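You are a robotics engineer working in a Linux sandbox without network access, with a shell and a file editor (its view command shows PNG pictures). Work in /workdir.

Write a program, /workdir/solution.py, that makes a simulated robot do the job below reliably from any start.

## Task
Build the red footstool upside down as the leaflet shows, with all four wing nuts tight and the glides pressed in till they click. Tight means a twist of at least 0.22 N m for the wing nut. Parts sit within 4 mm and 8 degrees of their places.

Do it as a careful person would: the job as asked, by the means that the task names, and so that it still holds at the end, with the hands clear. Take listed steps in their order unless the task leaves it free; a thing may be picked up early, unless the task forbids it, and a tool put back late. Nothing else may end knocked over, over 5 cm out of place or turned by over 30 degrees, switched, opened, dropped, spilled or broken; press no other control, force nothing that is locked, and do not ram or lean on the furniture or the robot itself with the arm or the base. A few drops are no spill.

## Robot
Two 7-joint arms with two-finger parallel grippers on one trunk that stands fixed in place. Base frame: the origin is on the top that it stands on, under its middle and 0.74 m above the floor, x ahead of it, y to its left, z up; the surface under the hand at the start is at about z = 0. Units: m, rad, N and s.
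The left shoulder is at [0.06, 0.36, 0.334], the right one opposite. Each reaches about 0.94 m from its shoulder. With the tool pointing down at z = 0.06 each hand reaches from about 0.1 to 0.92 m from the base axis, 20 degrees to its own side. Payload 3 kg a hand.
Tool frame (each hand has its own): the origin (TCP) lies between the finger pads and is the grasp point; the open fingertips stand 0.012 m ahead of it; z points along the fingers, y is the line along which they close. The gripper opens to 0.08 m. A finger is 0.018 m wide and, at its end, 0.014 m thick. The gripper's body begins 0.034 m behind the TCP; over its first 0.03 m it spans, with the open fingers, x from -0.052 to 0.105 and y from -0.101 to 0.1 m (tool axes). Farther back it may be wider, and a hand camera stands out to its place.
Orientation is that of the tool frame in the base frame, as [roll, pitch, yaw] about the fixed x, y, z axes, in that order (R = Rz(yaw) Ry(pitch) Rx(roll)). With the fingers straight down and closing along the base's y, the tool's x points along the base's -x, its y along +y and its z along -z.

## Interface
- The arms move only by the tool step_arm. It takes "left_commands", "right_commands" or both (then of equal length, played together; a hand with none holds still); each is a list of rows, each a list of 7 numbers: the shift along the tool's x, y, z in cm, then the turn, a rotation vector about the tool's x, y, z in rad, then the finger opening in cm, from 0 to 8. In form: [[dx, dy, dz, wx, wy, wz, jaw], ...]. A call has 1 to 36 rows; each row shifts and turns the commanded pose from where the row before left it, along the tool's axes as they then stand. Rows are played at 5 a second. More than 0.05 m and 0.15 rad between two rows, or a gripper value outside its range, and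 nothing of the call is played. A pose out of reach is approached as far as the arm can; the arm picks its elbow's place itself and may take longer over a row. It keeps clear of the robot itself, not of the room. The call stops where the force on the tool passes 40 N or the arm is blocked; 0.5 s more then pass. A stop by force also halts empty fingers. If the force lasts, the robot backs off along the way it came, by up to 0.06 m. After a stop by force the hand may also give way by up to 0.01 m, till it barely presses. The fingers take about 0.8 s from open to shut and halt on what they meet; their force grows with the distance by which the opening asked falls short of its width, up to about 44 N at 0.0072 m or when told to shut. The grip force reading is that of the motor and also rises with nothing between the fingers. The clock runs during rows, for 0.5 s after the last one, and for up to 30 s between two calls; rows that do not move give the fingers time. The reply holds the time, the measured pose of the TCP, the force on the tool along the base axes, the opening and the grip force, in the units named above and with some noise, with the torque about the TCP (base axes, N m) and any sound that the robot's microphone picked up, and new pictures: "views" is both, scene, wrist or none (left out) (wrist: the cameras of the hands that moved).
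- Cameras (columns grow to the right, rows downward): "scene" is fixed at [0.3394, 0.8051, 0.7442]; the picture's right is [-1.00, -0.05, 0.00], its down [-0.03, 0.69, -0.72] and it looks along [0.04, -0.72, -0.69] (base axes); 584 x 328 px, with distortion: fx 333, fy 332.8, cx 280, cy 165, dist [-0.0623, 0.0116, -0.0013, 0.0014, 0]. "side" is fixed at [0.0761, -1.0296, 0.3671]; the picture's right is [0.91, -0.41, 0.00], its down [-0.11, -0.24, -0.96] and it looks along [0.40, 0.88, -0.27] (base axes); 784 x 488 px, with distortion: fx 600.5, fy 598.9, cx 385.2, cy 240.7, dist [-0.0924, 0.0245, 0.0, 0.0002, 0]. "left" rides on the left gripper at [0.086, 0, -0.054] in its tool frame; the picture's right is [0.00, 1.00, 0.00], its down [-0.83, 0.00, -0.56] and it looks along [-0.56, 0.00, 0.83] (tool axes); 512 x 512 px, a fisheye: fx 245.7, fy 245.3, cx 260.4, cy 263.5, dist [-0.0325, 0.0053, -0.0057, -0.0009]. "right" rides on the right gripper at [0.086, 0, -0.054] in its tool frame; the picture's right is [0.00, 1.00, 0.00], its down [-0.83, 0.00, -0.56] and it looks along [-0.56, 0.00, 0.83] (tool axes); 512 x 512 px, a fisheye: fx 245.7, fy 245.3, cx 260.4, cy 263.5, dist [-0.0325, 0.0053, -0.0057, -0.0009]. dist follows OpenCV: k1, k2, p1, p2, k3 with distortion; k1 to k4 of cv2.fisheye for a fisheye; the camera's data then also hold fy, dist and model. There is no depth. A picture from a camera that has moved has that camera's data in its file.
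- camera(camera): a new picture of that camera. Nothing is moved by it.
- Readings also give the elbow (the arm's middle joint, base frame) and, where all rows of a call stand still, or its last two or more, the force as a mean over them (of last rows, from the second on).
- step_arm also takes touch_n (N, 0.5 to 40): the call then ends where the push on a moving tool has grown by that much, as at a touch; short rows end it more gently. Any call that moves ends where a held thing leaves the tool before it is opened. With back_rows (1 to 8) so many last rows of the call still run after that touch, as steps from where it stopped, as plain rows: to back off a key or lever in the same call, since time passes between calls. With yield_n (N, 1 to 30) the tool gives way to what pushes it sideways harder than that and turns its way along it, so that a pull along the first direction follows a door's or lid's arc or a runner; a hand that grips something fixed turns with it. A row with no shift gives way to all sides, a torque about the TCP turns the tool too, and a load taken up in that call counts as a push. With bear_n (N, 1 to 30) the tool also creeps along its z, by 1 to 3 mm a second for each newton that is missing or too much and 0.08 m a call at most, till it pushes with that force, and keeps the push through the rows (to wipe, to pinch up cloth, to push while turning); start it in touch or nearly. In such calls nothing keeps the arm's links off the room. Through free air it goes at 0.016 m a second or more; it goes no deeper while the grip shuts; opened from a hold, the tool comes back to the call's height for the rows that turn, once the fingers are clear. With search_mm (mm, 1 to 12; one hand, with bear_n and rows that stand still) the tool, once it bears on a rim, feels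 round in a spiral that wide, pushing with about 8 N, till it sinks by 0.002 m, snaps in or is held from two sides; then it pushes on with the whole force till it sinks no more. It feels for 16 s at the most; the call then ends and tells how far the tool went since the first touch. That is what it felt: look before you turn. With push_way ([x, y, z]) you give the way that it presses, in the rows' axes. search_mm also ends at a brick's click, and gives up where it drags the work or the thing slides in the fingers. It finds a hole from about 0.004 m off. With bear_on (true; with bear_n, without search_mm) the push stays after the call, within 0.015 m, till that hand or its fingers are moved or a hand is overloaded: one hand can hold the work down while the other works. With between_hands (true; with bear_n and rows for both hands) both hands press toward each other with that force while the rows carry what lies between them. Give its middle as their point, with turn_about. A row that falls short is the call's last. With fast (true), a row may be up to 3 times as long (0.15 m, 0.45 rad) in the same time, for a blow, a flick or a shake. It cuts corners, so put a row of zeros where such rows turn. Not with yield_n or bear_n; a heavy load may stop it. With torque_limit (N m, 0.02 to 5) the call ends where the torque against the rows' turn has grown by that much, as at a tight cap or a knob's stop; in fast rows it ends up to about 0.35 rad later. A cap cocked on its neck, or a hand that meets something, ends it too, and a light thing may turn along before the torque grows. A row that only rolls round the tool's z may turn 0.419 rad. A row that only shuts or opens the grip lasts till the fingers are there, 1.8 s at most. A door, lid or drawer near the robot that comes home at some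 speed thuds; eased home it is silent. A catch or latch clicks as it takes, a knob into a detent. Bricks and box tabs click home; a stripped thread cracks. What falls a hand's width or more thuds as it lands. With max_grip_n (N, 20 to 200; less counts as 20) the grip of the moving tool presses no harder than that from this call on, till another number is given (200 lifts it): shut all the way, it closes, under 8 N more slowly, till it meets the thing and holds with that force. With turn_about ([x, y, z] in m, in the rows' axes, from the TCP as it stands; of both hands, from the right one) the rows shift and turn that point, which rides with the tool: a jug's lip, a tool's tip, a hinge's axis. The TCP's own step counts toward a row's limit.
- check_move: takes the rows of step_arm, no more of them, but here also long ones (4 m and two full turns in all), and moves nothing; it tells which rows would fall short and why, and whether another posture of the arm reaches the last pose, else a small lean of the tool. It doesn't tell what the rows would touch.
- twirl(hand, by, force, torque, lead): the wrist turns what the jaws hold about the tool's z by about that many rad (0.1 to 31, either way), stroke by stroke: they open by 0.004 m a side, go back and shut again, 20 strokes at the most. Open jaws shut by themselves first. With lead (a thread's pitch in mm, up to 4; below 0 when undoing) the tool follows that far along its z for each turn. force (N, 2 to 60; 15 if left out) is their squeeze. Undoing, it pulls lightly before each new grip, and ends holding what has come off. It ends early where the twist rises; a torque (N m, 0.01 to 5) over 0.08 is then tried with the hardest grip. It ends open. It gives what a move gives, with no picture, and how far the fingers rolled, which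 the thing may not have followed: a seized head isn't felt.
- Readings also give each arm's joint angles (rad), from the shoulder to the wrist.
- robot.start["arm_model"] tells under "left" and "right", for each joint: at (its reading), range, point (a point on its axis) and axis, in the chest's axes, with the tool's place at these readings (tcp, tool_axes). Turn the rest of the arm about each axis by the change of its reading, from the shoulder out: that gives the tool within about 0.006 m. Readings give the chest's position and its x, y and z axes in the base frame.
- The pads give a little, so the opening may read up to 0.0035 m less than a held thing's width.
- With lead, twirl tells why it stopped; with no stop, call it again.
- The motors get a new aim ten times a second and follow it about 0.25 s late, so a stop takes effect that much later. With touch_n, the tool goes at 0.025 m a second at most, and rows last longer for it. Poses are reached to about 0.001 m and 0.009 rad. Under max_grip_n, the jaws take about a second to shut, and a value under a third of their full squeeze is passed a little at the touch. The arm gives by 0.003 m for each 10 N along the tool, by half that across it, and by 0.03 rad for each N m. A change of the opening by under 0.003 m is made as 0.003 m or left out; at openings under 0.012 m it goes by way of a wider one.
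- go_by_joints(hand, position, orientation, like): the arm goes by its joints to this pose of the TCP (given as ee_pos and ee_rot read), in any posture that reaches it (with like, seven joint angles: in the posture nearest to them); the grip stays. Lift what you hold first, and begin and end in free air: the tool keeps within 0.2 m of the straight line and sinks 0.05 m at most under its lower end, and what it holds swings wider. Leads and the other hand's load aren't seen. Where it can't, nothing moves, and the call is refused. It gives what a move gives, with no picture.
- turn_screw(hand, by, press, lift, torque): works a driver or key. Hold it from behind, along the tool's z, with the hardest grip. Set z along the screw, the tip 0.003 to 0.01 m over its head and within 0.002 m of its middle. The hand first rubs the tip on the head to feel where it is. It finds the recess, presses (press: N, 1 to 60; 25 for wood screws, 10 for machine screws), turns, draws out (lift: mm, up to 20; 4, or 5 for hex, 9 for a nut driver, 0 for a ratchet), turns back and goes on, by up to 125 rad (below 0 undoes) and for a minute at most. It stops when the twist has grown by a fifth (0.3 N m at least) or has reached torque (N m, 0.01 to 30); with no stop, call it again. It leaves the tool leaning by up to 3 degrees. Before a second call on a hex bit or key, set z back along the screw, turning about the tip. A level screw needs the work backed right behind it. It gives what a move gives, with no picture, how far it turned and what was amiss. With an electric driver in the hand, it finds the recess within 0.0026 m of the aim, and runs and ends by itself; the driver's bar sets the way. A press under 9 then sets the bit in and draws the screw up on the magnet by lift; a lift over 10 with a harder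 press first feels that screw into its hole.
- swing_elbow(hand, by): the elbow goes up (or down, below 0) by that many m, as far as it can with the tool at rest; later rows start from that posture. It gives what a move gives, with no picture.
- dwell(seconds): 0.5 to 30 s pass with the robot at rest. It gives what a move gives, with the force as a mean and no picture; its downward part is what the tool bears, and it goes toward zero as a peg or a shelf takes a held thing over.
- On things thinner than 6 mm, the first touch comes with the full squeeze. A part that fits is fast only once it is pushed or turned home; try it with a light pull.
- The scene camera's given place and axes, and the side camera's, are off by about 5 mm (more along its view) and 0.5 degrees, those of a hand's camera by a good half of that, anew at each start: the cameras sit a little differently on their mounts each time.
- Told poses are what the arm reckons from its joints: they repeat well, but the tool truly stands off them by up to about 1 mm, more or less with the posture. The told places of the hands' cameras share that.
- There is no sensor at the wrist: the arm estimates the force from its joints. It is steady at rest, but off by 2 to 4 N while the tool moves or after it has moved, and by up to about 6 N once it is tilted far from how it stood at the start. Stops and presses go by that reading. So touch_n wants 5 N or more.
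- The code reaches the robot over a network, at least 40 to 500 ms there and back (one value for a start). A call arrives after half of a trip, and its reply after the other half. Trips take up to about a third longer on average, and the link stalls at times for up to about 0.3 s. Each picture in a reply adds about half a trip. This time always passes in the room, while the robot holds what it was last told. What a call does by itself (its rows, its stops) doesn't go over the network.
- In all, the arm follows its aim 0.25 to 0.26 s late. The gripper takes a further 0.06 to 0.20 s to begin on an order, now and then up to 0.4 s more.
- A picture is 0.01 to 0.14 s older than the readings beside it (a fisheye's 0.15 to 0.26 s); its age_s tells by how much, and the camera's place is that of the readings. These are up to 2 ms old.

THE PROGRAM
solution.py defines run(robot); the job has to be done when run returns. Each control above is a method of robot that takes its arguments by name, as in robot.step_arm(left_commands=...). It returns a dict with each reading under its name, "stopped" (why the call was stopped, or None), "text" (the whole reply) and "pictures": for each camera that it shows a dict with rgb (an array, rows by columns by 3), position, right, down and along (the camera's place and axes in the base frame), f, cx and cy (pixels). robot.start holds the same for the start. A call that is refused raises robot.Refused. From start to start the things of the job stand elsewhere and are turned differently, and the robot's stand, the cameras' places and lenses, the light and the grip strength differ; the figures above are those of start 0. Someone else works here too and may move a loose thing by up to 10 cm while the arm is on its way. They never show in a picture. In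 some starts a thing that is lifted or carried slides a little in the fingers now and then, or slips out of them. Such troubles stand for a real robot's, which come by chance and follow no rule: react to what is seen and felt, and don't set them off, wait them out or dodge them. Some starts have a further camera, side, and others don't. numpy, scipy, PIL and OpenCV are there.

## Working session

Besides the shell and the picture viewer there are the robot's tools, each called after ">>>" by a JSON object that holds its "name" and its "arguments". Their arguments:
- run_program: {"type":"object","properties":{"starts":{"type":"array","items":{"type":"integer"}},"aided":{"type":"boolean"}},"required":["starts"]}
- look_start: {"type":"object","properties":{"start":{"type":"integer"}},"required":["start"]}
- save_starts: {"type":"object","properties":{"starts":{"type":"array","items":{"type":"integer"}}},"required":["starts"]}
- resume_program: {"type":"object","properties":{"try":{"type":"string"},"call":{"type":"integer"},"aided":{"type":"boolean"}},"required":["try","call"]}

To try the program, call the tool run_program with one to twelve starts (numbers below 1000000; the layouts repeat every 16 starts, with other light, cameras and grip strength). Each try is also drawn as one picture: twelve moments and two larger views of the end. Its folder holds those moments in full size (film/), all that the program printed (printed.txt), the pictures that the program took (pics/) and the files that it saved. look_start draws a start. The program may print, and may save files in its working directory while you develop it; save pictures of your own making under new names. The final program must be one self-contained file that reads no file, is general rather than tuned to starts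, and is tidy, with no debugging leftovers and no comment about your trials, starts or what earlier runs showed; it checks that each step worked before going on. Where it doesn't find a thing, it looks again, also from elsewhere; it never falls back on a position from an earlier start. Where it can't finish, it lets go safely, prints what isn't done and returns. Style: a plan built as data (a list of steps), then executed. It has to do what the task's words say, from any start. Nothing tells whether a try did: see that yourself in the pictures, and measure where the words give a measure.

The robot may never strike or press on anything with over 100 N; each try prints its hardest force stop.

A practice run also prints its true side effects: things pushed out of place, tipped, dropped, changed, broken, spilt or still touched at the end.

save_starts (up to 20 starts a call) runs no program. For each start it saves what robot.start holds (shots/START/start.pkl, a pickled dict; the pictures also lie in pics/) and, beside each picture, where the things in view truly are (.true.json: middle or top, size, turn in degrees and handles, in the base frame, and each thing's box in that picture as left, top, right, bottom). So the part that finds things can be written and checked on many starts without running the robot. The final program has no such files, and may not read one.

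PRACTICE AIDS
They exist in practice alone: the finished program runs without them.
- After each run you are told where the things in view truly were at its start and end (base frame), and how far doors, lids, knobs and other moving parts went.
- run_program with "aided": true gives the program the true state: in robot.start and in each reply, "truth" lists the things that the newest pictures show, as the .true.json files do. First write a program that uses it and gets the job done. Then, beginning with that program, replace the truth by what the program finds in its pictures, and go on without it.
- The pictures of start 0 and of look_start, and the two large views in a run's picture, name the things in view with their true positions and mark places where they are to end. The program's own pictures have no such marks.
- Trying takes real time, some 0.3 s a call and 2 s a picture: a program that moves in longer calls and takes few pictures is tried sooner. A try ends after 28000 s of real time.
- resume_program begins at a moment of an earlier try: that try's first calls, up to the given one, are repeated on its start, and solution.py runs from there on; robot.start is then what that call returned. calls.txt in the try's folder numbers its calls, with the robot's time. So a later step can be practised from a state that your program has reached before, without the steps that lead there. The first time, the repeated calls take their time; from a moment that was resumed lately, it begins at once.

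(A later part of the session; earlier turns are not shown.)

```bash
cd /workdir && cat src/30_room.py src/60_plan.py
```

```text
# ---------------------------------------------------------------- clearances and paths

BASE_BALLS = np.array([(-0.08, 0, 0.03, 0.09), *((0, 0, z, 0.075) for z in (0.03, 0.07, 0.11, 0.15)), (0, 0, 0.21, 0.06)])
HAND_BALLS = np.array([(0, -0.07, -0.07, 0.05), (0, 0, -0.07, 0.055), (0, 0.07, -0.07, 0.05), (0.085, 0, -0.065, 0.03),
                       (0, -0.04, -0.01, 0.028), (0, 0.04, -0.01, 0.028)])
FAR = 0.04                              # clearances are told up to here
HAND_MARGIN, LINK_MARGIN = 0.027, 0.02  # the robot keeps that far from itself
WALL, BACK_WALL = 0.86, -0.36


class Room:
    """What one arm has to keep clear of, while the other stands still."""

    def __init__(self, arm, other, bodies):
        self.chain, self.barred, self.trail = arm.chain, arm.barred, arm.trail
        clouds = [apply(b.T, b.shape.cloud) for b in bodies]
        self.bodies, self.clouds = bodies, clouds
        self.lows, self.highs = np.array([c.min(0) for c in clouds]), np.array([c.max(0) for c in clouds])
        self.tree = cKDTree(np.concatenate(clouds), balanced_tree=False)
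        frames = other.chain.frames(other.q)
        bases = [BASE_BALLS[:, :3] + a.chain.shoulder * (1, 1, 0) for a in (arm, other)]
        self.balls = np.concatenate(bases + [other.chain.balls(frames), apply(frames[7], HAND_BALLS[:, :3])])
        self.radii = np.concatenate([BASE_BALLS[:, 3], BASE_BALLS[:, 3], BALL_RADIUS, HAND_BALLS[:, 3]])

    def around_tool(self, T, solids, but=(), table=0.0):
        """The clearance of solids that ride on the tool from all things but some, and from the table, eased by table."""
        corners = apply(T, solids.corners)
        low, high = corners.min(0), corners.max(0)
        least = min(FAR, low[2] + table, WALL - high[0], low[0] - BACK_WALL)
        near = np.flatnonzero(((self.lows < high + FAR) & (self.highs > low - FAR)).all(1))
        near = [self.clouds[k] for k in near if self.bodies[k] not in but]
        return min(least, solids.nearest(apply(inv(T), np.concatenate(near)))) if near else least

    def around_arm(self, postures, hand, load=None):
        """The clearance of the links from things, and of the links, the hand and its load from the robot itself."""
        frames = self.chain.frames(postures)
        balls, tools = self.chain.balls(frames), inv(frames[:, 7])
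        moving, near_end, far_end = BALL_LINK > 1, BALL_LINK < 2, BALL_LINK > 3
        things = self.tree.query(balls[:, moving], distance_upper_bound=0.07 + FAR)[0]
        x, _, z = np.moveaxis(balls[:, moving], -1, 0)
        things = np.min([things, z, WALL - x, x - BACK_WALL], 0) - BALL_RADIUS[moving]
        fixed = np.concatenate([np.broadcast_to(self.balls, (len(balls),) + self.balls.shape), balls[:, near_end]], 1)
        radii = np.concatenate([self.radii, BALL_RADIUS[near_end]])
        far = norm(balls[:, far_end, None] - fixed[:, None]) - BALL_RADIUS[far_end, None] - radii
        elbow = norm(balls[:, moving & ~far_end, None] - self.balls) - BALL_RADIUS[moving & ~far_end, None] - self.radii
        least = np.minimum(things.min(1), np.minimum(far.min((1, 2)), elbow.min((1, 2))) - LINK_MARGIN).clip(max=FAR)
        local = apply(tools, fixed)
        rows, columns = np.nonzero(norm(local) < 0.32)
        for solids, margin in [(hand, HAND_MARGIN)] + [(load, 0.0)] * bool(load):
            np.minimum.at(least, rows, solids.distance(local[rows, columns]) - radii[columns] - margin)
        return least

    def shaft(self, T, high, solids, but=()):
        """What the tightness of the tool's way straight down by high to T costs; at T itself it may all but touch."""
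        least = FAR * (self.around_tool(T, solids, but, 0.008) > 0.0003)
        for height in np.linspace(0.006, high, int(high / 0.02) + 2):
            if least > 0.002:
                least = min(least, self.around_tool(raised(T, height), solids, but, 0.008))
        return 1.5 * max(0, 1 - least / 0.012) ** 2 if least > 0.002 else np.inf

    def posture(self, T, high, hand, near):
        """The cost of the best posture from which the tool goes straight down by high to T, and that posture."""
        postures = self.chain.postures(T, 48)
        postures = postures[self.chain.slack(postures) > 0.06]
        if not len(postures):
            return np.inf, None
        costs = 0.6 * (1 - self.chain.slack(postures) / 0.5).clip(0) ** 2 + 0.1 * np.abs(postures[:, 2]) + 0.03 * norm(postures - near)
        costs += ramp(postures[:, 3], 2.7, 2.85) * ramp(np.abs(postures[:, 2]), 1.0, 1.5)  # folded and rolled over
        costs += sum(2 * np.exp(-(norm(postures - q) / 0.8) ** 2) for q in self.barred)
        order = np.argsort(costs)
        order = np.concatenate([order[:12:2], order[12::max(1, len(order) // 10)]])
        way, miss = self.chain.follow(postures[order], [raised(T, h) for h in np.linspace(0, high, 5)])
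        good = (miss < 0.001) & (self.chain.slack(way).min(1) > 0.05) & (np.abs(np.diff(way, axis=1)).max((1, 2)) < 0.2 + high)
        if not good.any():
            return np.inf, None
        way, costs = way[good], costs[order][good]
        room = self.around_arm(way[:, ::2].reshape(-1, 7), hand).reshape(-1, 3).min(1)
        costs += 1.5 * (1 - room / 0.03).clip(0) ** 2 + 0.6 * (1 - self.chain.slack(way).min(1) / 0.3).clip(0) ** 2
        costs[room < 0.002] = np.inf
        return costs.min(), way[costs.argmin(), -1]


class Passage:
    """The search for a way by the joints from one posture to another; its margins grow from what the ends allow."""
    MARGINS, GROWTH = np.array([0.015, 0.03]), np.array([0.06, 0.12])  # of the arm and of the tool

    def __init__(self, room, start, goal, hand, load, rng):
        self.room, self.chain, self.hand, self.load, self.rng = room, room.chain, hand, load, rng
        self.ends, self.solids = np.array([start, goal]), hand + load if load else hand
        self.barred = [q for q in room.barred if norm(self.ends - q).min() > 0.3]
        tools = self.chain.frames(self.ends)[:, 7]
        self.corners = apply(tools, self.solids.corners)
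        self.margins = np.column_stack([room.around_arm(self.ends, hand, load), [room.around_tool(T, self.solids) for T in tools]])

    def free_share(self, a, b):
        """The share of the way from posture a to b that is free."""
        frames = self.chain.frames(np.linspace(a, b, 9))
        marks = np.concatenate([apply(frames[:, 7], self.solids.corners), frames[:, :7, :3, 3]], 1)
        shares = np.linspace(0, 1, int(norm(np.diff(marks, axis=0)).sum(0).max() / 0.015) + 3)
        for first in range(1, len(shares), 16):
            postures = a + shares[first:first + 16, None] * (b - a)
            tools = self.chain.frames(postures)[:, 7]
            moved = norm(apply(tools, self.solids.corners)[:, None] - self.corners).max(-1)
            needs = np.minimum((self.margins - 0.002 + moved[..., None] * self.GROWTH).min(1), self.MARGINS)
            arm_room = self.room.around_arm(postures, self.hand, self.load)
            for k, (q, T, need) in enumerate(zip(postures, tools, needs)):
                if arm_room[k] < need[0] or self.room.around_tool(T, self.solids) < need[1] \
                        or any(norm(q - barred) < 0.25 for barred in self.barred):
                    return shares[first + k - 1]
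        return 1.0

    def aims(self, trees):
        """Postures to head for: above the two ends and in the open, back the way the arm came, and then at random."""
        out = []
        for q, other in (self.ends, self.ends[::-1]):
            T = self.chain.frames(q)[7]
            out_front = (self.chain.shoulder * (1, 0.5, 0) + 0.45 * X - T[:3, 3]) * (1, 1, 0)
            for height, share in itertools.product((0.08, 0.17, 0.28), (0, 0.5)):
                way = [pose((Z * height + out_front * share) * s) @ T for s in np.linspace(0.2, 1, 5)]
                out.append(self.chain.follow(q, way)[0][-1])
            out += [np.append(aim[:6], other[6]) for aim in out[-4:]]
        yield from sorted(out + [(a + b) / 2 for a, b in zip(out[:6], out[10:16])], key=lambda q: norm(self.ends - q).sum())
        yield from self.room.trail[:-9:-1]
        for _ in range(300):
            small = min(trees, key=len)
            yield small[self.rng.integers(len(small))][-1] + self.rng.normal(size=7) * 0.25
            yield self.ends[0] + self.rng.uniform(-0.3, 1.3) * (self.ends[1] - self.ends[0]) + self.rng.normal(size=7) * 0.7

    def grow(self, tree, aim):
        """Extends a tree, a list of paths from its root, towards a posture; gives the new path and whether it got there."""
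        path = min(tree, key=lambda p: norm(p[-1] - aim))
        share = self.free_share(path[-1], aim)
        step = (aim - path[-1]) * (1 if share == 1 else 0.8 * share)
        if share == 1 or norm(step) > 0.05:
            tree += [path + [path[-1] + step * s] for s in (0.5, 1)]
            return tree[-1], share == 1
        return None, False

    def shortened(self, path):
        """The path without needless corners, the other way round."""
        path = [a + s * (b - a) for a, b in zip(path, path[1:]) for s in (0, 1 / 3, 2 / 3)] + path[-1:]
        kept = [len(path) - 1]
        while kept[-1]:
            kept.append(next((k for k in range(kept[-1] - 1) if self.free_share(path[kept[-1]], path[k]) == 1), kept[-1] - 1))
        return [path[k] for k in kept]

    def in_stages(self, a, b):
        """The postures after a that lead to b in moves whose arcs are flat enough for the robot."""
        places = self.chain.frames(np.linspace(a, b, 15))[:, 7, :3, 3]
        if norm(places - np.linspace(places[0], places[-1], 15)).max() < 0.16 and places[:, 2].min() > places[[0, -1], 2].min() - 0.035:
            return [b]
        return self.in_stages(a, (a + b) / 2) + self.in_stages((a + b) / 2, b)

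    def search(self):
        """The postures to go through, or None."""
        trees = [[[q]] for q in self.ends]
        if self.free_share(*self.ends) == 1:
            return self.in_stages(*self.ends)
        for aim, side in ((aim, side) for aim in self.aims(trees) for side in (0, 1)):
            one = self.grow(trees[side], aim.clip(self.chain.low + 0.06, self.chain.high - 0.06))[0]
            other, joined = self.grow(trees[1 - side], one[-1]) if one else (None, False)
            if joined:
                path = self.shortened(self.shortened((one + other[-2::-1])[::1 - 2 * side]))
                return [q for a, b in zip(path, path[1:]) for q in self.in_stages(a, b)]
        return None


# ---------------------------------------------------------------- grasps, and the choice of a way to move a part

class Grasp(NamedTuple):
    T: np.ndarray   # the tool's pose in the part's frame
    width: float
    cost: float = 0.0


SIGHT = unit(np.array([0.086, 0, -0.054]))  # from the grasp point to the camera
TIPS = np.array([(-9, 0, 12), (9, 0, 12), (-9, 0, -8), (9, 0, -8)]) * MM


def grasps(rest, width, points, depths=(0,), yaws=(0, 180), steepest=70, floors=(1, 3), cost=0.0):
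    """Grasps at points (x, z in mm) of a part that rests in this pose, raised to keep the fingertips over a floor."""
    out = []
    for (x, z), depth, yaw, pitch in itertools.product(points, depths, yaws, range(-steepest, steepest + 1, 10)):
        T = hand_down(apply(rest, (x * MM, 0, z * MM)), yaw * DEG, pitch * DEG) @ at(z=-depth)
        lifts = list(dict.fromkeys(max(0, floor - apply(T, TIPS)[:, 2].min() / MM) for floor in floors))
        out += [Grasp(inv(rest) @ raised(T, lift * MM), width * MM, cost + depth / 30 + abs(lift - lifts[0]) / 10) for lift in lifts]
    return out


def along(z, *xs):
    return [(x, z) for x in sorted({s * x for x in xs for s in (-1, 1)})]


def rail_grasps(rail, xs, end):
    upright, *flat, inverted = RESTS[rail]
    return grasps(upright, RAIL, along(41, *xs), (0, 5, 10), cost=0.3) + grasps(upright, RAIL, along(30, *xs[:2])) \
        + grasps(inverted, RAIL, along(8, 0, 35)) \
        + [g for rest in flat for g in grasps(rest, RAIL_TOP, along(RAIL_TOP / 2, xs[0], end))]


def cleat_grasps(cleat, end):
    upright, *on_edge = RESTS[cleat]
    return grasps(upright, CLEAT, along(6, 0, 12, 20, 26, 32, end)) \
        + [g for rest in on_edge for g in grasps(rest, CLEAT_TOP, along(6, 0, end), (6,))]


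GRASPS = {
    LEG: grasps(UPRIGHT, BEAD, [(0, 152)], (0, 4), ROUND, 90) + grasps(UPRIGHT, BEAD, [(0, 169)], (0, 5), ROUND, 90, cost=0.5)
    + grasps(UPRIGHT, 27, [(0, 100)], (0, 4), ROUND, 90, cost=0.1),
    LONG_RAIL: rail_grasps(LONG_RAIL, (0, 15, 22, 28, 35), 70),
    NOTCHED_RAIL: rail_grasps(NOTCHED_RAIL, (30, 40), 40) + [  # and those with which the camera passes over a leg
        Grasp(turned(Z, half) @ hand_down((-x * MM, 0, z * MM), 0, pitch * DEG), RAIL * MM, (z - 47) / 5) for half in (0, np.pi)
        for x, z, pitch in ((45, 47, 20), (45, 49, 20), (43, 49, 17), (41, 51, 15), (41, 53, 15), (36, 54, 10))],
    LONG_CLEAT: cleat_grasps(LONG_CLEAT, 95),
    SHORT_CLEAT: cleat_grasps(SHORT_CLEAT, 65),
    NUT: grasps(UPRIGHT, 13.5, [(0, 7)]) + grasps(UPRIGHT, 13.5, [(0, 7)], yaws=(-20, 20, 160, 200), cost=0.4)
    + [g for rest in RESTS[NUT] for g in grasps(rest, WINGS, [(0, 15)], yaws=(90, 270), cost=0.8)],
    GLIDE: grasps(UPRIGHT, CAP, [(0, 16)], (0, 4), steepest=90, floors=(12, 9))
    + grasps(RESTS[GLIDE][-1], CAP, [(0, 16)]) + grasps(RESTS[GLIDE][-1], STEM, [(0, 5)], floors=(11,), cost=0.3),
}
GRASPS[GLIDE] = [g._replace(cost=g.cost + 0.8 * (g.T[2, :3] @ SIGHT) ** 8) for g in GRASPS[GLIDE]]  # it is ill seen end on
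HOVER = 0.065  # a part is looked at from this far above its grasp
REGRASP = 2.5  # what it costs to set a part down on the way


@dataclass(eq=False)
class Site:
    """A pose where a part is taken or left, the height from which the hand comes, and how far the part falls by itself."""
    T: np.ndarray
    high: float = HOVER
    drop: float = 0.0
    cost: float = 0.0
    body: Body = None
    seat: object = None


class Stop(NamedTuple):
    """A site, and the posture above it from which a hand with a certain grasp comes down by high."""
    site: Site
    posture: np.ndarray
    high: float


class Move(NamedTuple):
    cost: float
    arm: Arm
    grasp: Grasp
    start: Stop
    goal: Stop


class Access:
    """What it costs each hand to come to each of some sites with each grasp: guessed at first, worked out on demand."""

    def __init__(self, planner, sites, spare):
        self.planner, self.sites, self.spare, self.stops = planner, sites, spare, {}
        self.cost = np.stack([planner.guess(raised(site.T, site.drop)) + site.cost for site in sites], -1)
        self.open = np.ones(self.cost.shape, np.float32)

    def work_out(self, a, g, s):
        planner, site, grasp = self.planner, self.sites[s], self.planner.grasps[g]
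        arm, part = planner.arms[a], apply(raised(site.T, site.drop), planner.shape.cloud)
        T, opening = raised(site.T, site.drop) @ grasp.T, grasp.width + self.spare
        high = site.high - site.drop + max(0, part[:, 2].max() - T[2, 3] - 0.01)
        hand, but = hand_solids(opening), [site.body] if site.body else planner.bodies
        key = T[:3].round(4).tobytes(), round(high, 3), opening, site.body
        if key not in planner.shafts:
            heights = np.arange(0.017 * (grasp is planner.present), high, 0.017)
            clear = all(hand.nearest(apply(inv(raised(T, h)), part)) > 0.001 for h in heights)
            planner.shafts[key] = planner.rooms[arm].shaft(T, high, hand_solids(opening, grasp.width), but) if clear else np.inf
        if planner.shafts[key] == np.inf:
            self.cost[:, g, s] = np.inf
            return 1
        if (arm, key) not in planner.postures:
            planner.postures[arm, key] = planner.rooms[arm].posture(T, high, hand, arm.q)
        cost, posture = planner.postures[arm, key]
        self.cost[a, g, s] += cost + planner.shafts[key]
        self.open[a, g, s], self.stops[a, g, s] = 0, Stop(site, posture, high)
        return 5


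class Planner:
    """Finds the hands and grasps that bring one of some like parts to a goal, if need be by setting it down in between."""

    def __init__(self, rooms, active, bodies, mishaps):
        self.rooms, self.arms, self.active, self.bodies, self.mishaps = rooms, list(rooms), active, bodies, mishaps
        self.shape, self.shafts, self.postures = bodies[0].shape, {}, {}
        self.present = Grasp(inv(active.in_hand), active.width + 0.001)
        self.grasps = GRASPS[self.shape] + [self.present] * bool(active.held)
        self.tools, widths, self.costs = map(np.array, zip(*self.grasps))
        corners = {width: hand_solids(width + SPARE).corners for width in set(widths)}
        self.corners = np.float32(apply(self.tools, np.array([corners[width] for width in widths])))
        self.levers = self.shape.cloud.mean(0) - self.tools[:, :3, 3]
        self.first = Access(self, [Site(T, cost=0.3 * (1 - b.score), body=b) for b in bodies for T in twins(b)], SPARE)
        self.first.cost += [[[0.3 * (arm is not active)]] for arm in self.arms]
        if active.held:
            held = self.arms.index(active), len(self.grasps) - 1, 0
            self.first.cost[:] = np.inf
            self.first.cost[held], self.first.open[held], self.first.stops[held] = 0, 0, None

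    def guess(self, T):
        """What each grasp of a part in this pose is likely to cost each hand."""
        tools = T @ self.tools
        tilt = np.arccos(-tools[:, 2, 2].clip(-1, 1))
        cost = 0.6 * tilt + 0.4 * tilt ** 2 + 0.15 * (tools[:, 2, 0] < -0.4) + 3 * np.abs(tools[:, 2, 1]) + 8 * norm(self.levers @ T[:2, :3].T)
        for mishap in self.mishaps:
            cost += np.exp(-(norm(tools[:, :3, 3] - mishap[:3, 3]) / 0.015) ** 2 - ((tools - mishap)[:, :3, :3] ** 2).sum((1, 2)) / 0.3)
        fine = (tilt < 1.7) & (np.abs(tools[:, 2, 1]) < 0.6)
        fine[fine] = (self.corners[fine] @ np.float32(T[2, :3])).min(1) + T[2, 3] > 0.0003
        spans = np.array([norm(tools[:, :2, 3] - 0.2 * tools[:, :2, 2] - arm.chain.shoulder[:2]) for arm in self.arms])
        return np.float32(np.where(fine & (spans < 0.84), cost + np.abs(spans - 0.5) + 12 * (0.34 - spans).clip(0), np.inf))

    def cheapest(self, moves, doubt):
        """The cheapest chain of moves as far as is known, with doubt added for each end that is only guessed."""
        reach, trail = 0.0, []
        for take, leave in moves:
            taken = take.cost + doubt * take.open + reach
            left = ((taken.min(2) + np.float32(self.costs))[..., None] + leave.cost + doubt * leave.open).reshape(-1, len(leave.sites))
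            reach = left.min(0)
            trail.append((take, leave, taken, left))
        s, ends = reach.argmin(), []
        for take, leave, taken, left in trail[::-1]:
            a, g = np.unravel_index(left[:, s].argmin(), taken.shape[:2])
            ends = [(take, (a, g, taken[a, g].argmin())), (leave, (a, g, s))] + ends
            s = ends[0][1][2]
        return reach.min() + REGRASP * (len(moves) - 1), ends

    def route(self, moves, limit=np.inf):
        """The first move of a good chain, given as pairs of accesses for taking and leaving, or None."""
        effort = 0
        while effort < 4000:
            cost, ends = self.cheapest(moves, 0.35 + effort / 400)
            guessed = [(access, index) for access, index in ends[-1:] + ends[:-1] if access.open[index]]
            if cost - len(guessed) * effort / 400 >= limit:
                return None
            if not guessed:
                (take, start), (leave, goal) = ends[:2]
                return Move(cost, self.arms[start[0]], self.grasps[start[1]], take.stops[start], leave.stops[goal])
            effort += guessed[0][0].work_out(*guessed[0][1])
        return None

    def best(self, goals, spots):
        """The first move towards one of the goals; spots gives the sites where the part may be set down."""
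        last = Access(self, goals, LET_GO)
        move = self.route([(self.first, last)])
        sites = spots() if not move or move.cost > 2 * REGRASP + 1 else []
        if sites:
            down, up = Access(self, sites, LET_GO), Access(self, [Site(site.T) for site in sites], SPARE)
            move = self.route([(self.first, down), (up, last)], move.cost if move else np.inf) or move \
                or self.route([(self.first, down), (up, down), (up, last)])
        return move
```

```bash
cd /workdir && cat src/50_arm.py src/70_shop.py src/75_seats.py
```

```text
# ---------------------------------------------------------------- moving an arm

SPARE, LET_GO = 0.016, 0.008  # how much wider than a part the fingers are when they take it and when they leave it


class Trouble(Exception):
    """Something did not go as planned; the message tells what."""


class Arm:
    """One arm: its readings, what it holds, and its basic moves."""

    def __init__(self, robot, hand):
        self.robot, self.hand, self.chain, self.lens = robot, hand, Chain(robot.start, hand), Lens()
        self.opening, self.held, self.in_hand = 0.08, None, np.eye(4)
        self.barred = []     # postures that it could not get to
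        self.trail = []      # postures that it has gone through
        self.clicks = 0      # how many it has heard
        self.note(robot.start)
        self.aim = self.T    # the commanded pose
        self.ceiling = 0.0   # the height from which the tool last came straight down

    def note(self, reply):
        self.q, self.T = np.array(reply[self.hand + '_joint angles']), pose(reply[self.hand + '_ee_pos'])
        self.T[:3, :3] = Rotation.from_euler('xyz', reply[self.hand + '_ee_rot']).as_matrix()
        self.width, self.torque = reply[self.hand + '_gripper_width'], np.array(reply[self.hand + '_ft_torque'])
        self.clicks += bool(re.search('heard.*(snap|click)', reply.get('text', '')))
        if self.held:
            self.held.T = self.T @ self.in_hand
        return reply

    @property
    def gripper(self):
        return hand_solids(max(self.width, self.opening))

    @property
    def load(self):
        return self.held and self.held.shape.solids.moved(self.in_hand)

    @property
    def solids(self):
        return self.gripper + self.load if self.held else self.gripper

    @property
    def empty(self):
        return self.width < 0.0015

    def check_hold(self):
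        if self.held and self.empty:
            raise Trouble(f'the {self.held.shape.name} slipped out of the fingers')

    def play(self, poses, **options):
        """Takes the tool through these poses, a row or more for each; the last reply tells what stopped it."""
        poses = [between(A, B, share) for A, B in zip([self.aim] + poses, poses)
                 for share in np.linspace(0, 1, int(max(np.divide(gap(A, B), (0.045, 0.14)))) + 2)[1:]]
        for k in range(0, len(poses), 36):
            line = [self.aim] + poses[k:k + 36]
            rows = [[*(step[:3, 3] * 100).tolist(), *rotvec(step).tolist(), self.opening * 100]
                    for step in inv(np.array(line[:-1])) @ line[1:]]
            wanted = {'views': options.get('views', 'none') if k + 36 >= len(poses) else 'none'}
            reply = self.note(self.robot.step_arm(**{self.hand + '_commands': rows, **options, **wanted}))
            self.aim = line[-1]
            if reply['stopped']:
                self.aim = min((between(A, B, s) for A, B in zip(line, line[1:]) for s in np.linspace(0, 1, 11)),
                               key=lambda T: np.dot(gap(T, self.T), (1, 0.05)))
                break
        if np.greater(gap(self.aim, self.T), (0.003, 0.03)).any():
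            self.aim = self.T
        self.check_hold()
        return reply

    def move(self, goal, speed=0.1, **options):
        """Takes the tool straight to the goal, easing in and out unless it feels its way."""
        far, angle = gap(self.aim, goal)
        count = int(np.ceil(max(far / speed * 5, angle / 0.085, 1)))
        shares = np.arange(1, count + 1) / count
        shares = shares if 'touch_n' in options else (shares + shares ** 2 * (3 - 2 * shares)) / 2
        return self.play([between(self.aim, goal, s) for s in shares], **options)

    def reach(self, goal, speed=0.1, **options):
        """A move through free air, which has to arrive."""
        reply = self.move(goal, speed, **options)
        if not reply['stopped'] and np.greater(gap(self.T, goal), (0.0012, 0.01)).any():
            self.aim = self.T
            reply = self.move(goal, speed, **options)
        if reply['stopped'] or np.greater(gap(self.T, goal), (0.004, 0.03)).any():
            raise Trouble(f"the {self.hand} hand {'met something' if reply['stopped'] else 'fell short'}")

    def feel(self, goal):
        """A move close to things, which has to arrive without a touch."""
        self.reach(goal, 0.025, touch_n=10)

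    def rise(self):
        if self.ceiling > self.aim[2, 3] + 0.002:
            self.reach(raised(self.aim, self.ceiling - self.aim[2, 3]), 0.08)

    def fingers(self, opening, force=200):
        if opening != self.opening:
            self.opening = min(float(opening), 0.08)
            self.play([self.aim], max_grip_n=force)

    def let_go(self):
        self.held = None
        self.fingers(self.width + LET_GO + 0.001)

    def swing(self, q, room):
        """Goes by the joints to a posture, or by rows where the robot won't; tells whether the arm is in that posture."""
        way = np.linspace(self.q, q, int(np.abs(q - self.q).max() / 0.05) + 2)
        *poses, T = self.chain.frames(way[1:])[:, 7]
        self.trail.append(self.q)
        try:
            reply = self.note(self.robot.go_by_joints(hand=self.hand, position=T[:3, 3].tolist(), like=q.tolist(),
                                                      orientation=Rotation.from_matrix(T[:3, :3]).as_euler('xyz').tolist()))
        except self.robot.Refused:
            followed, miss = self.chain.follow(self.q, poses + [T])
            if miss > 0.001 or self.chain.slack(followed).min() < 0.03 or room.around_arm(followed, self.gripper, self.load).min() < -0.002:
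                self.barred.append(way[len(way) // 2])
                return False
            reply = self.play(poses + [T])
        arrived = not reply['stopped'] and gap(self.T, T)[0] < 0.01
        self.aim, self.ceiling = T if arrived else self.T, self.T[2, 3]
        self.check_hold()
        if not arrived:
            self.barred.append(q)
            raise Trouble(f'the {self.hand} arm was stopped on its way')
        return self.chain.apart(self.q, q) < 0.03


# ---------------------------------------------------------------- the workplace: what is known of it, and looking at it

STAND = Shape('stand', None, [rod(108, (0, 64), at(-3)), rod(80, (64, 90), at(-3)), box((-105, 73), 56, (88, 112)),
                              box(56, 56, (0, 900), at(-3, 0, 105) @ turned(Y, -0.25))], step=0.008)
HEAD = Shape('head', None, [box((-400, -20), 260, (760, 1250))], step=0.02)
UNSEEN = Shape('unseen', None, [box((-100, 860), 1700, (230, 232)), box((600, 860), 1100, (300, 302))], step=0.02)
NEXT_TABLE = Shape('next table', None, [box((-50, 800), 340, (60, 62)), box((540, 800), 270, (0, 280))], step=0.015)
SURVEY = [((0.60, 0.36, 0.36), 30, 25), ((0.45, 0.10, 0.34), -80, 20), ((0.22, 0.05, 0.36), -80, 34),
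          ((0.44, 0.12, 0.34), 80, 10), ((0.35, 0.54, 0.34), 80, 30)]  # the left hand's place, yaw and pitch
LOOKOUTS = [np.array([x, y, 0]) for x in (0.14, 0.36, 0.56) for y in (-0.55, -0.28, 0, 0.28, 0.55)]
PARKED = np.array([1.05, -0.8, 0, 0.9, 0, 1.6, -0.5])
PARTS = [LEG, LONG_RAIL, LONG_CLEAT, SHORT_CLEAT, NOTCHED_RAIL, NUT, GLIDE]
SEEN = 0.5  # the score from which a thing counts as found


class Workplace:
    """The two arms and the things on the table."""

    def __init__(self, robot):
        self.arms, self.rng = [Arm(robot, hand) for hand in HANDS], np.random.default_rng(0)
        self.active, self.bodies, self.built = self.arms[0], [], {}
        self.fixed = [Body(shape, np.eye(4)) for shape in (STAND, HEAD, UNSEEN)]
        self.ends, self.hints = (-0.72, 0.72), []

    @property
    def top(self):
        return next(b for b in self.bodies if b.shape is TOP)

    @property
    def things(self):
        return self.bodies + self.fixed[:1]

    def loose(self, shape):
        return [b for b in self.bodies if b.shape is shape and b not in self.built.values()]

    def lacks(self, shape):
        return sum(b.shape is shape for b in self.bodies) < STOCK[shape]

    def lose(self, body):
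        self.bodies.remove(body)
        self.hints.append(Body(body.shape, body.T, 1.0))

    def other(self, arm):
        return self.arms[1 - self.arms.index(arm)]

    def room(self, arm):
        """What the arm has to keep clear of while the other one is parked."""
        other = copy.copy(self.other(arm))
        other.q = PARKED
        return Room(arm, other, [b for b in self.bodies if b is not arm.held] + self.fixed)

    def follow_path(self, arm, q):
        for _ in range(6):
            room = Room(arm, self.other(arm), [b for b in self.bodies if b is not arm.held] + self.fixed)
            path = Passage(room, arm.q, q, arm.gripper, arm.load, self.rng).search() if np.abs(arm.q - q).max() > 0.01 else []
            if path is None:
                break
            if all(arm.swing(station, room) for station in path) or np.less(gap(arm.T, arm.chain.frames(q)[7]), (0.003, 0.03)).all():
                return
        arm.barred.append(q)
        raise Trouble(f'the {arm.hand} arm finds no free path')

    def travel(self, arm, q):
        """Brings the arm to a posture, once the other one is parked."""
        if np.abs(self.other(arm).q - PARKED).max() > 0.3:
            self.follow_path(self.other(arm), PARKED)
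        self.active = arm
        self.follow_path(arm, q)

    def look(self, arm):
        reply = arm.play([arm.aim] * 2, views='wrist')
        balls = [np.column_stack([a.chain.balls(a.chain.frames(a.q)), BALL_RADIUS])[:-3 if a is arm else None] for a in self.arms]
        balls += [BASE_BALLS + (*a.chain.shoulder[:2], 0, 0) for a in self.arms]
        balls.append(np.column_stack([apply(self.other(arm).T, HAND_BALLS[:, :3]), HAND_BALLS[:, 3]]))
        if arm.hand not in reply['pictures']:
            raise Trouble(f'the {arm.hand} camera gave no picture')
        return View(reply['pictures'][arm.hand], arm.lens, arm.T, arm.width, np.concatenate(balls))

    def look_from(self, arm, q):
        self.travel(arm, q)
        return self.look(arm)

    def look_around(self, place, high=0.24):
        """Up to three views of a place from different sides, by the hand that suits it best."""
        choices = []
        for arm in [self.active] if self.active.held else self.arms:
            room, solids, stops = self.room(arm), arm.solids, []
            for yaw, (lean, rise) in itertools.product(ROUND, ((0.4, 0), (0.6, 0.08))):
                T = hand_down((*place[:2], high + rise), yaw * DEG) @ pose((lean * (high + rise + 0.054) - 0.086, 0, 0))
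                cost, q = room.posture(T, 0, arm.gripper, arm.q) if room.around_tool(T, solids) > 0.02 else (np.inf, None)
                stops += [(cost + 4 * rise + 0.25 * np.abs(q - arm.q).max(), apply(T, (0.086, 0, 0)), q)] if cost < 3 else []
            chosen = [min(stops, key=lambda stop: stop[0])] if stops else []
            while chosen and len(chosen) < 3:
                chosen.append(min(stops, key=lambda s: s[0] - 20 * min(0.6 * high, *(norm(s[1] - c[1]) for c in chosen))))
            if chosen:
                spread = min(norm(a[1] - b[1]) for a, b in itertools.combinations(chosen, 2))
                choices.append((sum(c[0] for c in chosen) - 30 * min(spread, 0.6 * high) + (arm is not self.active), arm, chosen))
        if not choices:
            raise Trouble('no hand reaches a place to look from')
        _, arm, chosen = min(choices, key=lambda choice: choice[0])
        order = min(itertools.permutations(q for _, _, q in chosen), key=lambda qs: np.abs(np.diff([arm.q, *qs], axis=0)).max(1).sum())
        return [self.look_from(arm, q) for q in order]

    def search(self, shapes, views, region, least=SEEN):
        self.hints += discover(shapes, views, self.bodies, self.fixed[:1], region, self.rng, least)
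        self.hints = [hint for hint in self.hints if self.lacks(hint.shape)]

    def refit(self, body, views, *leeways):
        """Fits a known body anew, with a later leeway only where that matches clearly better; gives the fitted copy."""
        others = [b for b in self.things if b is not body]
        trials = [fit(Body(body.shape, body.T), views, others, free) for free in leeways]
        return tumbled(max(enumerate(trials), key=lambda trial: trial[1].score - 0.08 * trial[0])[1], views, others)

    def shift_top(self, T):
        for body in self.built.values():
            body.T = T @ inv(self.top.T) @ body.T
        self.top.T = T

    def see_top(self, views):
        """Fits the top anew, and moves what is built on it along; tells whether it was seen."""
        self.shift_top(pose((*self.top.T[:2, 3], 0), Z * yaw_of(self.top.T)))
        stool = [self.top, *self.built.values()]
        others = [b for b in self.things if b not in stool]
        rough = fit(Body(Assembly(stool), self.top.T), views, others, leeway((6, 6, 0.7), (0.2, 0.2, 2)))
        stayed, moved = (fit(Body(TOP, T), views, others + stool[1:], leeway((1, 1, 0.5), (0.2, 0.2, 0.3)), coarse=False)
                         for T in (self.top.T, rough.T))
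        shifted = stayed.score < 0.7 and np.greater(gap(rough.T, self.top.T), (0.003, 0.02)).any()
        seen = moved if shifted or moved.score > stayed.score + 0.08 else stayed
        if max(seen.score, rough.score) > 0.4:
            self.shift_top(seen.T)
        return max(seen.score, rough.score) > 0.4

    def find_top(self, views):
        """Looks for the top anywhere on the table."""
        found = []
        discover([TOP], views, found, self.fixed[:1], ((0, -0.6, 0.05), (0.8, 0.6, 0.085)), self.rng, 0.2)
        if not found:
            raise Trouble('the top is not to be seen')
        return found[0]

    def review(self, place, high=0.24):
        """Looks around a place, checks the things that should be there, and searches it for those that are missing."""
        views = self.look_around(place, high)
        if norm(place[:2] - self.top.T[:2, 3]) < 0.25 and not self.see_top(views) and not self.active.held:
            T = self.find_top(views).T
            self.shift_top(T @ turned(Z, np.pi * (T[:3, 0] @ self.top.T[:3, 0] < 0)))
            self.see_top(views)
        for body in [b for shape in PARTS + [PLATE, BAR] for b in self.loose(shape) if b is not self.active.held]:
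            others = [b for b in self.things if b is not body]
            if norm(body.middle[:2] - place[:2]) < 0.2 and sum(v.shows(body.middle[None], others)[0] for v in views) > 1:
                seen = self.refit(body, views, ON_TABLE if on_table(body) else ANYHOW)
                body.T = seen.T
                if seen.score < SEEN - 0.1:
                    self.lose(body)
        self.hints = [hint for hint in self.hints if norm(hint.middle[:2] - place[:2]) > 0.06]
        self.search([PLATE, BAR] + PARTS, views, ((*(place[:2] - 0.3), 0), (*(place[:2] + 0.3), 0.26)))
        return views

    def find(self, shape, effort):
        """Looks for what is lacking of a shape at so many places at the most, the likeliest first."""
        last = max((h for h in self.hints if h.shape is shape), key=lambda h: h.score, default=self.top).middle
        places = sorted(LOOKOUTS, key=lambda place: norm(place - last))
        for k in range(effort):
            hint = max((h for h in self.hints if h.shape is shape and h.score > 0.3), key=lambda h: h.score, default=None)
            if not self.lacks(shape):
                return
            if hint and k % 3 < 2:
                self.hints.remove(hint)
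                self.review(hint.middle, 0.24 if k == 0 else 0.16)
            else:
                places.append(places.pop(0))
                self.review(places[-1])

    def survey(self):
        """Finds the things on the table, and how the cameras sit on the hands."""
        views = []
        for arm in self.arms:
            arm.ceiling = 0.36
            arm.rise()
        for arm, side in zip(self.arms, (1, -1)):
            for (x, y, z), yaw, pitch in SURVEY:
                T = hand_down((x, y * side, z), yaw * side * DEG, pitch * DEG)
                views.append(self.look_from(arm, self.room(arm).posture(T, 0, arm.gripper, arm.q)[1]))
            balance(views[-len(SURVEY):])
        self.ends = table_ends(views)
        region = (-0.07, self.ends[0], 0), (0.8, self.ends[1], 0.2)
        self.bodies = [self.find_top(views)]
        calibrate(self.bodies, views, self.things, (6, 5, 4, 3, 2.5, 2, 1.5))
        self.search([LEAFLET], views, ((0.4, self.ends[0], 0), (WALL, self.ends[1], 0.22)), 0.3)
        self.search([PLATE, LEG, LONG_RAIL, BAR, LONG_CLEAT, SHORT_CLEAT, NOTCHED_RAIL], views, region)
        calibrate([b for b in self.bodies if on_table(b) and b.shape is not LEAFLET], views, self.things, (2.5, 2, 1.5, 1.3))
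        self.search([NUT, GLIDE], views, region)
        self.fixed[2:] = [Body(NEXT_TABLE, pose((0, y + 0.22 * np.sign(y), 0))) for y in self.ends]
        return views


# ---------------------------------------------------------------- where the parts go

@dataclass(eq=False)
class Seat:
    """A place in the stool: the part that it takes, and its pose on the top or on the part in the base seat."""
    shape: Shape
    T: np.ndarray
    high: float            # the part is lowered from this far above it,
    stages: tuple          # meets the stool at these heights,
    drops: tuple = (0.0,)  # and is let go at one of these
    turns: tuple = (0, 180)
    base: object = None


def seat_pose(x, y, z, yaw=0):
    return at(x, y, z) @ turned(Z, yaw * DEG)


LEG_FOOT, RAIL_FOOT, CLEAT_FOOT, CLEAT_RISE, CAUGHT = 55.0, 68.0, 104.0, 12.0, 4.0
ANY_TURN = tuple(range(0, 360, 12))
LEG_SEATS = [Seat(LEG, seat_pose(i * SOCKET_X, j * SOCKET_Y, LEG_FOOT, yaw), 0.04, (0.013,), turns=(0,))
             for i, j, yaw in ((-1, -1, 0), (1, -1, 90), (1, 1, 180), (-1, 1, 270))]
LONG_RAIL_SEATS = [Seat(LONG_RAIL, seat_pose(0, s * SOCKET_Y, RAIL_FOOT), 0.18, (0.0495, 0.0395), (0.0, 0.025)) for s in (-1, 1)]
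NOTCHED_RAIL_SEATS = [Seat(NOTCHED_RAIL, seat_pose(s * SOCKET_X, 0, RAIL_FOOT, 90), 0.18, (0.0495, 0.0395), (0.025, 0.032)) for s in (-1, 1)]
LONG_CLEAT_SEATS = [Seat(LONG_CLEAT, seat_pose(0, 0, CLEAT_FOOT), 0.14, (0.022, 0.0116))]
SHORT_CLEAT_SEATS = [Seat(SHORT_CLEAT, seat_pose(0, 0, CLEAT_FOOT + CLEAT_RISE, 90), 0.13, (0.022,))]
NUT_SEATS = [Seat(NUT, seat_pose(x, y, z - CAUGHT), 0.125, (CAUGHT * MM,), turns=ANY_TURN) for x, y, z in STUDS]
GLIDE_SEATS = [Seat(GLIDE, at(z=LEG_TOP - STEM_TOP), 0.035, (STEM_TOP * MM,), (0.004,), ANY_TURN, leg) for leg in LEG_SEATS]
```

```bash
cd /workdir && cat src/80_job.py
```

```text
# ---------------------------------------------------------------- taking parts and setting them in

HOPS = np.concatenate([np.zeros((2, 3)), ring(6)[[0, 3, 1, 4, 2, 5]] * 0.0013, ring(4) * 0.0025])
PADS = np.array([(x, 0, z) for x in (-7, 0, 7) for z in (-8, 0, 9)]) * MM
LONG_PARTS = (LONG_RAIL, NOTCHED_RAIL, LONG_CLEAT, SHORT_CLEAT)
STANDS = {shape: [UPRIGHT] + [resting(shape, Y, angle) for angle in angles] for shape, angles in (
    (LEG, ()), (LONG_RAIL, (90, -90)), (NOTCHED_RAIL, (90, -90)), (LONG_CLEAT, ()), (SHORT_CLEAT, ()), (NUT, ()), (GLIDE, (50, 90)))}


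class Builder(Workplace):
    """Moves parts from the table into the stool."""

    def __init__(self, robot):
        super().__init__(robot)
        self.mishaps, self.clicked, self.upset = [], set(), False

    def target(self, seat):
        return (self.built[seat.base] if seat.base else self.top).T @ seat.T

    def sits(self, body, seat):
        T = inv(self.target(seat)) @ twins(body)[0]
        return any(np.less(gap(T, turned(Z, a * DEG)), (0.004, 0.2)).all() for a in seat.turns)

    def spots(self, shape):
        """Sites where a part may be set down to be taken anew: on free stretches of the table, a nut also on a leg."""
        xs, ys = np.arange(0.16, 0.62, 0.02), np.arange(self.ends[0] + 0.14, self.ends[1] - 0.14, 0.02)
        places = np.stack(np.meshgrid(xs, ys, [0]), -1).reshape(-1, 3)
        clouds = [apply(b.T, b.shape.cloud) for b in self.things if b is not self.active.held]
        tree = cKDTree(np.concatenate(clouds + [ring(60) * 0.13 + arm.chain.shoulder for arm in self.arms])[:, :2])
        near_base = np.min([norm((places - arm.chain.shoulder)[:, :2]) for arm in self.arms], 0) < 0.2
        worth, sites = tree.query(places[:, :2])[0].clip(max=0.15) - 0.08 * np.abs(places[:, 1]) - near_base, []
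        for _ in range(5):
            place = places[worth.argmax()]
            worth[norm(places - place) < 0.15] = -2
            for rest, yaw in itertools.product(STANDS[shape], ROUND):
                T = laid(shape, rest, place, yaw)
                if tree.query(apply(T, shape.cloud[::9])[:, :2])[0].min() > 0.015:
                    sites += [Site(T, drop=drop, cost=drop / 0.012 + 0.6 * (rest is not UPRIGHT))
                              for drop in ((0, 0.006, 0.012, 0.018) if shape is GLIDE else (0, 0.003))]
        if shape is NUT:
            sites += [Site(self.built[seat].T @ seat_pose(0, 0, LEG_TOP, yaw), cost=0.4) for seat in LEG_SEATS for yaw in ROUND]
        return sites

    def planner(self, bodies):
        return Planner({arm: self.room(arm) for arm in self.arms}, self.active, bodies, self.mishaps)

    def choose(self, seats):
        """The next move towards one of the seats; parts that lie awkwardly go first, while there is most room."""
        shape = seats[0].shape
        goals = [Site(self.target(seat) @ turned(Z, a * DEG), seat.high, drop, 10 * drop, seat=seat)
                 for seat in seats for a in seat.turns for drop in seat.drops]
        bodies = [self.active.held] if self.active.held else self.loose(shape)
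        misplaced = [b for b in bodies if any(overlap(b, Body(shape, goal.T)) > 0.05 for goal in goals)]
        awkward = [b for b in bodies if twins(b)[0][2, 2] < 0.9]
        for group in [misplaced] if misplaced else [awkward, [b for b in bodies if b not in awkward]]:
            move = group and self.planner(group).best(goals, lambda: self.spots(shape))
            if move:
                return move
        raise Trouble(f"no {shape.name} {'can be brought to its place' if bodies else 'is to be seen'}")

    def see(self, body, views):
        """Fits a loose part anew, which has to be about where it was."""
        free = ON_TABLE if on_table(body) else leeway(1.5, 1.5)
        seen = self.refit(body, views, free, 3 * free)
        if seen.score < 0.3:
            self.lose(body)
            raise Trouble(f'the {body.shape.name} is not where it was')
        if body.shape is LEG:
            turn_to_slots(seen, views, [b for b in self.things if b is not body], bias=0.5)
        body.T, body.score = seen.T, seen.score

    def see_held(self, arm, view, carried=True):
        """Measures how the part sits in the fingers; once it has been carried, it may have slid and swung far."""
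        wide = leeway((4, 0.4, 4), (0.7, 5, 1.5), arm.T)
        best = self.refit(arm.held, [view], leeway((1.5, 0.4, 1), (0.7, 1.5, 1.5), arm.T), wide)
        best.score += 0.1
        down, others = unit(-arm.T[2, :3] * (1, 0, 1)), [b for b in self.things if b is not arm.held]
        carried = carried and arm.held.shape not in (NUT, GLIDE)
        for slide, swing in itertools.product((0, 0.011, 0.022), (0, -0.27, 0.27)):
            in_hand = turned(Y, swing) @ pose(down * slide) @ arm.in_hand
            if carried and best.score < 0.85 and arm.held.shape.solids.distance(apply(inv(in_hand), PADS)).min() < 0:
                best = max(best, fit(Body(best.shape, arm.T @ in_hand), [view], others, wide), key=lambda b: b.score)
        if best.score > 0.25:
            arm.held.T, arm.in_hand = best.T, inv(arm.T) @ best.T

    def take(self, move):
        """Takes a part and lifts it; tells False, with nothing done, where it stands too far from where it was thought to."""
        arm, grasp, site = move.arm, move.grasp, move.start.site
        body, site.body.T = site.body, site.T
        arm.fingers(grasp.width + SPARE)
        self.travel(arm, move.start.posture)
        for high in (0.03, 0):
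            self.see(body, [self.look(arm)])
            if np.greater(gap(body.T @ grasp.T, site.T @ grasp.T), (0.006, 0.15)).any():
                self.mishaps.append(site.T @ grasp.T)
                arm.rise()
                return False
            arm.feel(raised(body.T @ grasp.T, high))
        arm.fingers(0)
        if arm.empty or not 0.6 * grasp.width < arm.width < grasp.width + 0.004:
            raise Trouble(f'the fingers missed the {body.shape.name}')
        arm.held, arm.in_hand = body, inv(grasp.T)
        arm.rise()
        self.see_held(arm, self.look(arm))
        return True

    def leave(self, arm, T):
        """Lets go of the held part, withdraws, and looks whether it stays in this pose."""
        body = arm.held
        arm.let_go()
        body.T = T
        arm.rise()
        return body, self.look(arm)

    def set_down(self, move):
        arm, site = move.arm, move.goal.site
        self.travel(arm, move.goal.posture)
        self.see_held(arm, self.look(arm))
        goal = site.T @ inv(arm.in_hand)
        arm.feel(raised(goal, site.drop + 0.008))
        arm.move(raised(goal, site.drop or -0.002), 0.006, touch_n=6)
        body, view = self.leave(arm, site.T)
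        self.see(body, [view])

    def put_aside(self):
        body = self.active.held
        move = self.planner([body]).best(self.spots(body.shape), list)
        if not move:
            raise Trouble(f'there is no room to set the {body.shape.name} down')
        self.set_down(move)

    def see_base(self, seat, view):
        """Fits anew what a seat belongs to."""
        seen = self.see_top([view])
        if seat.base:
            leg = self.refit(self.built[seat.base], [view], leeway((1.5, 1.5, 0.7), (0.7, 0.7, 1)))
            if leg.score > 0.4:
                self.built[seat.base].T, seen = leg.T, True
        if not seen:
            raise Trouble('the stool is not where it was')

    def push_in(self, arm, goal, seat, drop):
        """Lowers the held part into its seat by feel; tells whether it went in."""
        for force in (8, 20):
            arm.move(raised(goal, drop or -0.002 - force / 3000), 0.008, touch_n=force)
            high = arm.T[2, 3] - goal[2, 3]
            if seat.shape is NUT:
                arm.move(raised(arm.aim, 0.007), 0.005, touch_n=7)
                return arm.T[2, 3] - goal[2, 3] - high < 0.003 and abs(high) < 0.006
            if high < drop + 0.003 or high > seat.stages[-1] - 0.003:
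                break
        return high < drop + 0.003

    def wiggle_in(self, arm, goal, seat, stage):
        """Circles a long part down past an edge, on which it would swing unfelt; tells whether both its ends are in."""
        circle = [pose(way * 0.002) @ raised(goal, stage + 0.0025 - k * 0.0002) for k, way in enumerate(np.tile(ring(6), (5, 1)))]
        arm.play(circle + [raised(goal, stage - h) for h in (0.004, 0.005, 0.006)], touch_n=14)
        self.see_held(arm, self.look(arm), carried=False)
        ends = apply(inv(self.target(seat)) @ twins(arm.held)[0], np.outer((-1, 1), X * seat.shape.cloud[:, 0].max()))
        return ends[:, 2].max() < stage - 0.0025

    def insert(self, move):
        """Brings the held part into a seat, unless what is seen on the way calls for another plan."""
        arm, site, seat = move.arm, move.goal.site, move.goal.site.seat
        turn, stages, hops = inv(self.target(seat)) @ site.T, list(seat.stages), list(HOPS)

        def sight(carried):
            view = self.look(arm)
            self.see_held(arm, view, carried)
            self.see_base(seat, view)
            return aim()

        def aim():
            return pose(hops[0]) @ self.target(seat) @ turn @ inv(arm.in_hand)

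        def astray(goal, leeway):
            return np.greater(gap(goal, site.T @ move.grasp.T), leeway).any()

        self.travel(arm, move.goal.posture)
        goal, clicks = sight(carried=True), arm.clicks
        if astray(goal, (0.005, 0.08)):
            return
        arm.reach(raised(goal, move.goal.high + site.drop))
        arm.feel(raised(goal, stages[0] + 0.008))
        goal = sight(carried=True)
        while stages:
            if astray(goal, (0.008, 0.15)):
                return arm.rise()
            arm.feel(raised(goal, stages[0] + 0.004))
            if self.wiggle_in(arm, goal, seat, stages[0]) if seat.shape in LONG_PARTS else self.push_in(arm, goal, seat, site.drop):
                goal, stages = aim(), stages[1:]
                continue
            arm.reach(raised(goal, stages[0] + 0.005), 0.03)
            if len(hops) == 1:
                arm.rise()
                self.mishaps.append(site.T @ move.grasp.T)
                self.put_aside()
                raise Trouble(f'the {seat.shape.name} does not go in')
            hops.pop(0)
            goal = sight(carried=False)
        if seat.shape in LONG_PARTS:
            self.push_in(arm, goal, seat, site.drop)
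        self.clicked |= {seat} if arm.clicks > clicks else set()
        body, view = self.leave(arm, self.target(seat) @ turn)
        self.see_base(seat, view)
        body.T = self.target(seat) @ turn
        if seat.shape is GLIDE:
            there = likeness('pale', view.read(view.project(body.middle + ring(8) * 0.003 + Z * 0.005))).mean() > 0.6
        else:
            seen = self.refit(body, [view], leeway((1, 1, 0.2), (0.3, 0.3, 1.5)))
            body.T, there = seen.T, seen.score > 0.33 or seat.shape is NUT
        if not there:
            self.lose(body)
            raise Trouble(f'the {seat.shape.name} is not to be seen in its place')

    def set_in(self, seats):
        """Fills one of the seats, and gives that seat once its part has been seen in it."""
        shape = seats[0].shape
        for attempt in range(10):
            if not self.active.held:
                for body, seat in itertools.product(self.loose(shape), seats):
                    if self.sits(body, seat):
                        self.built[seat] = body
                        return seat
                if self.lacks(shape) and not (attempt and self.loose(shape)):
                    self.find(shape, 3 if self.loose(shape) else 8)
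                    continue
            move = self.choose(seats)
            if move.arm.held or self.take(move):
                (self.insert if move.goal.site.seat else self.set_down)(move)
        raise Trouble(f'the {shape.name} does not get to its place')

    def lay_out(self, shapes):
        """Finds the top and the parts, and makes sure of the side on which each leg has its slots."""
        views = self.survey()
        for shape in PARTS:
            self.find(shape, 2)
        for leg in self.loose(LEG):
            if turn_to_slots(leg, views, self.things) < 0.6:
                turn_to_slots(leg, views + self.look_around(leg.middle), self.things)
        return shapes[0]

    def recover(self):
        """After trouble: frees the hand, withdraws it, and looks what has become of the things around it."""
        arm, self.upset = self.active, False
        place = arm.T[:3, 3]
        if arm.held and arm.empty:
            self.lose(arm.held)
            arm.held = None
        elif arm.width > arm.opening + 0.002 and not arm.held:
            arm.let_go()
        if arm.ceiling > place[2] + 0.01:
            self.mishaps.append(arm.aim)
        arm.rise()
        if arm.held:
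            self.see_held(arm, self.look(arm))
        if self.bodies:
            self.review(place)

    def stand_back(self, postures):
        """Sets down what a hand still holds, and parks both arms."""
        if self.active.held:
            self.put_aside()
        self.travel(self.active, postures[0])
        return postures[0]
```

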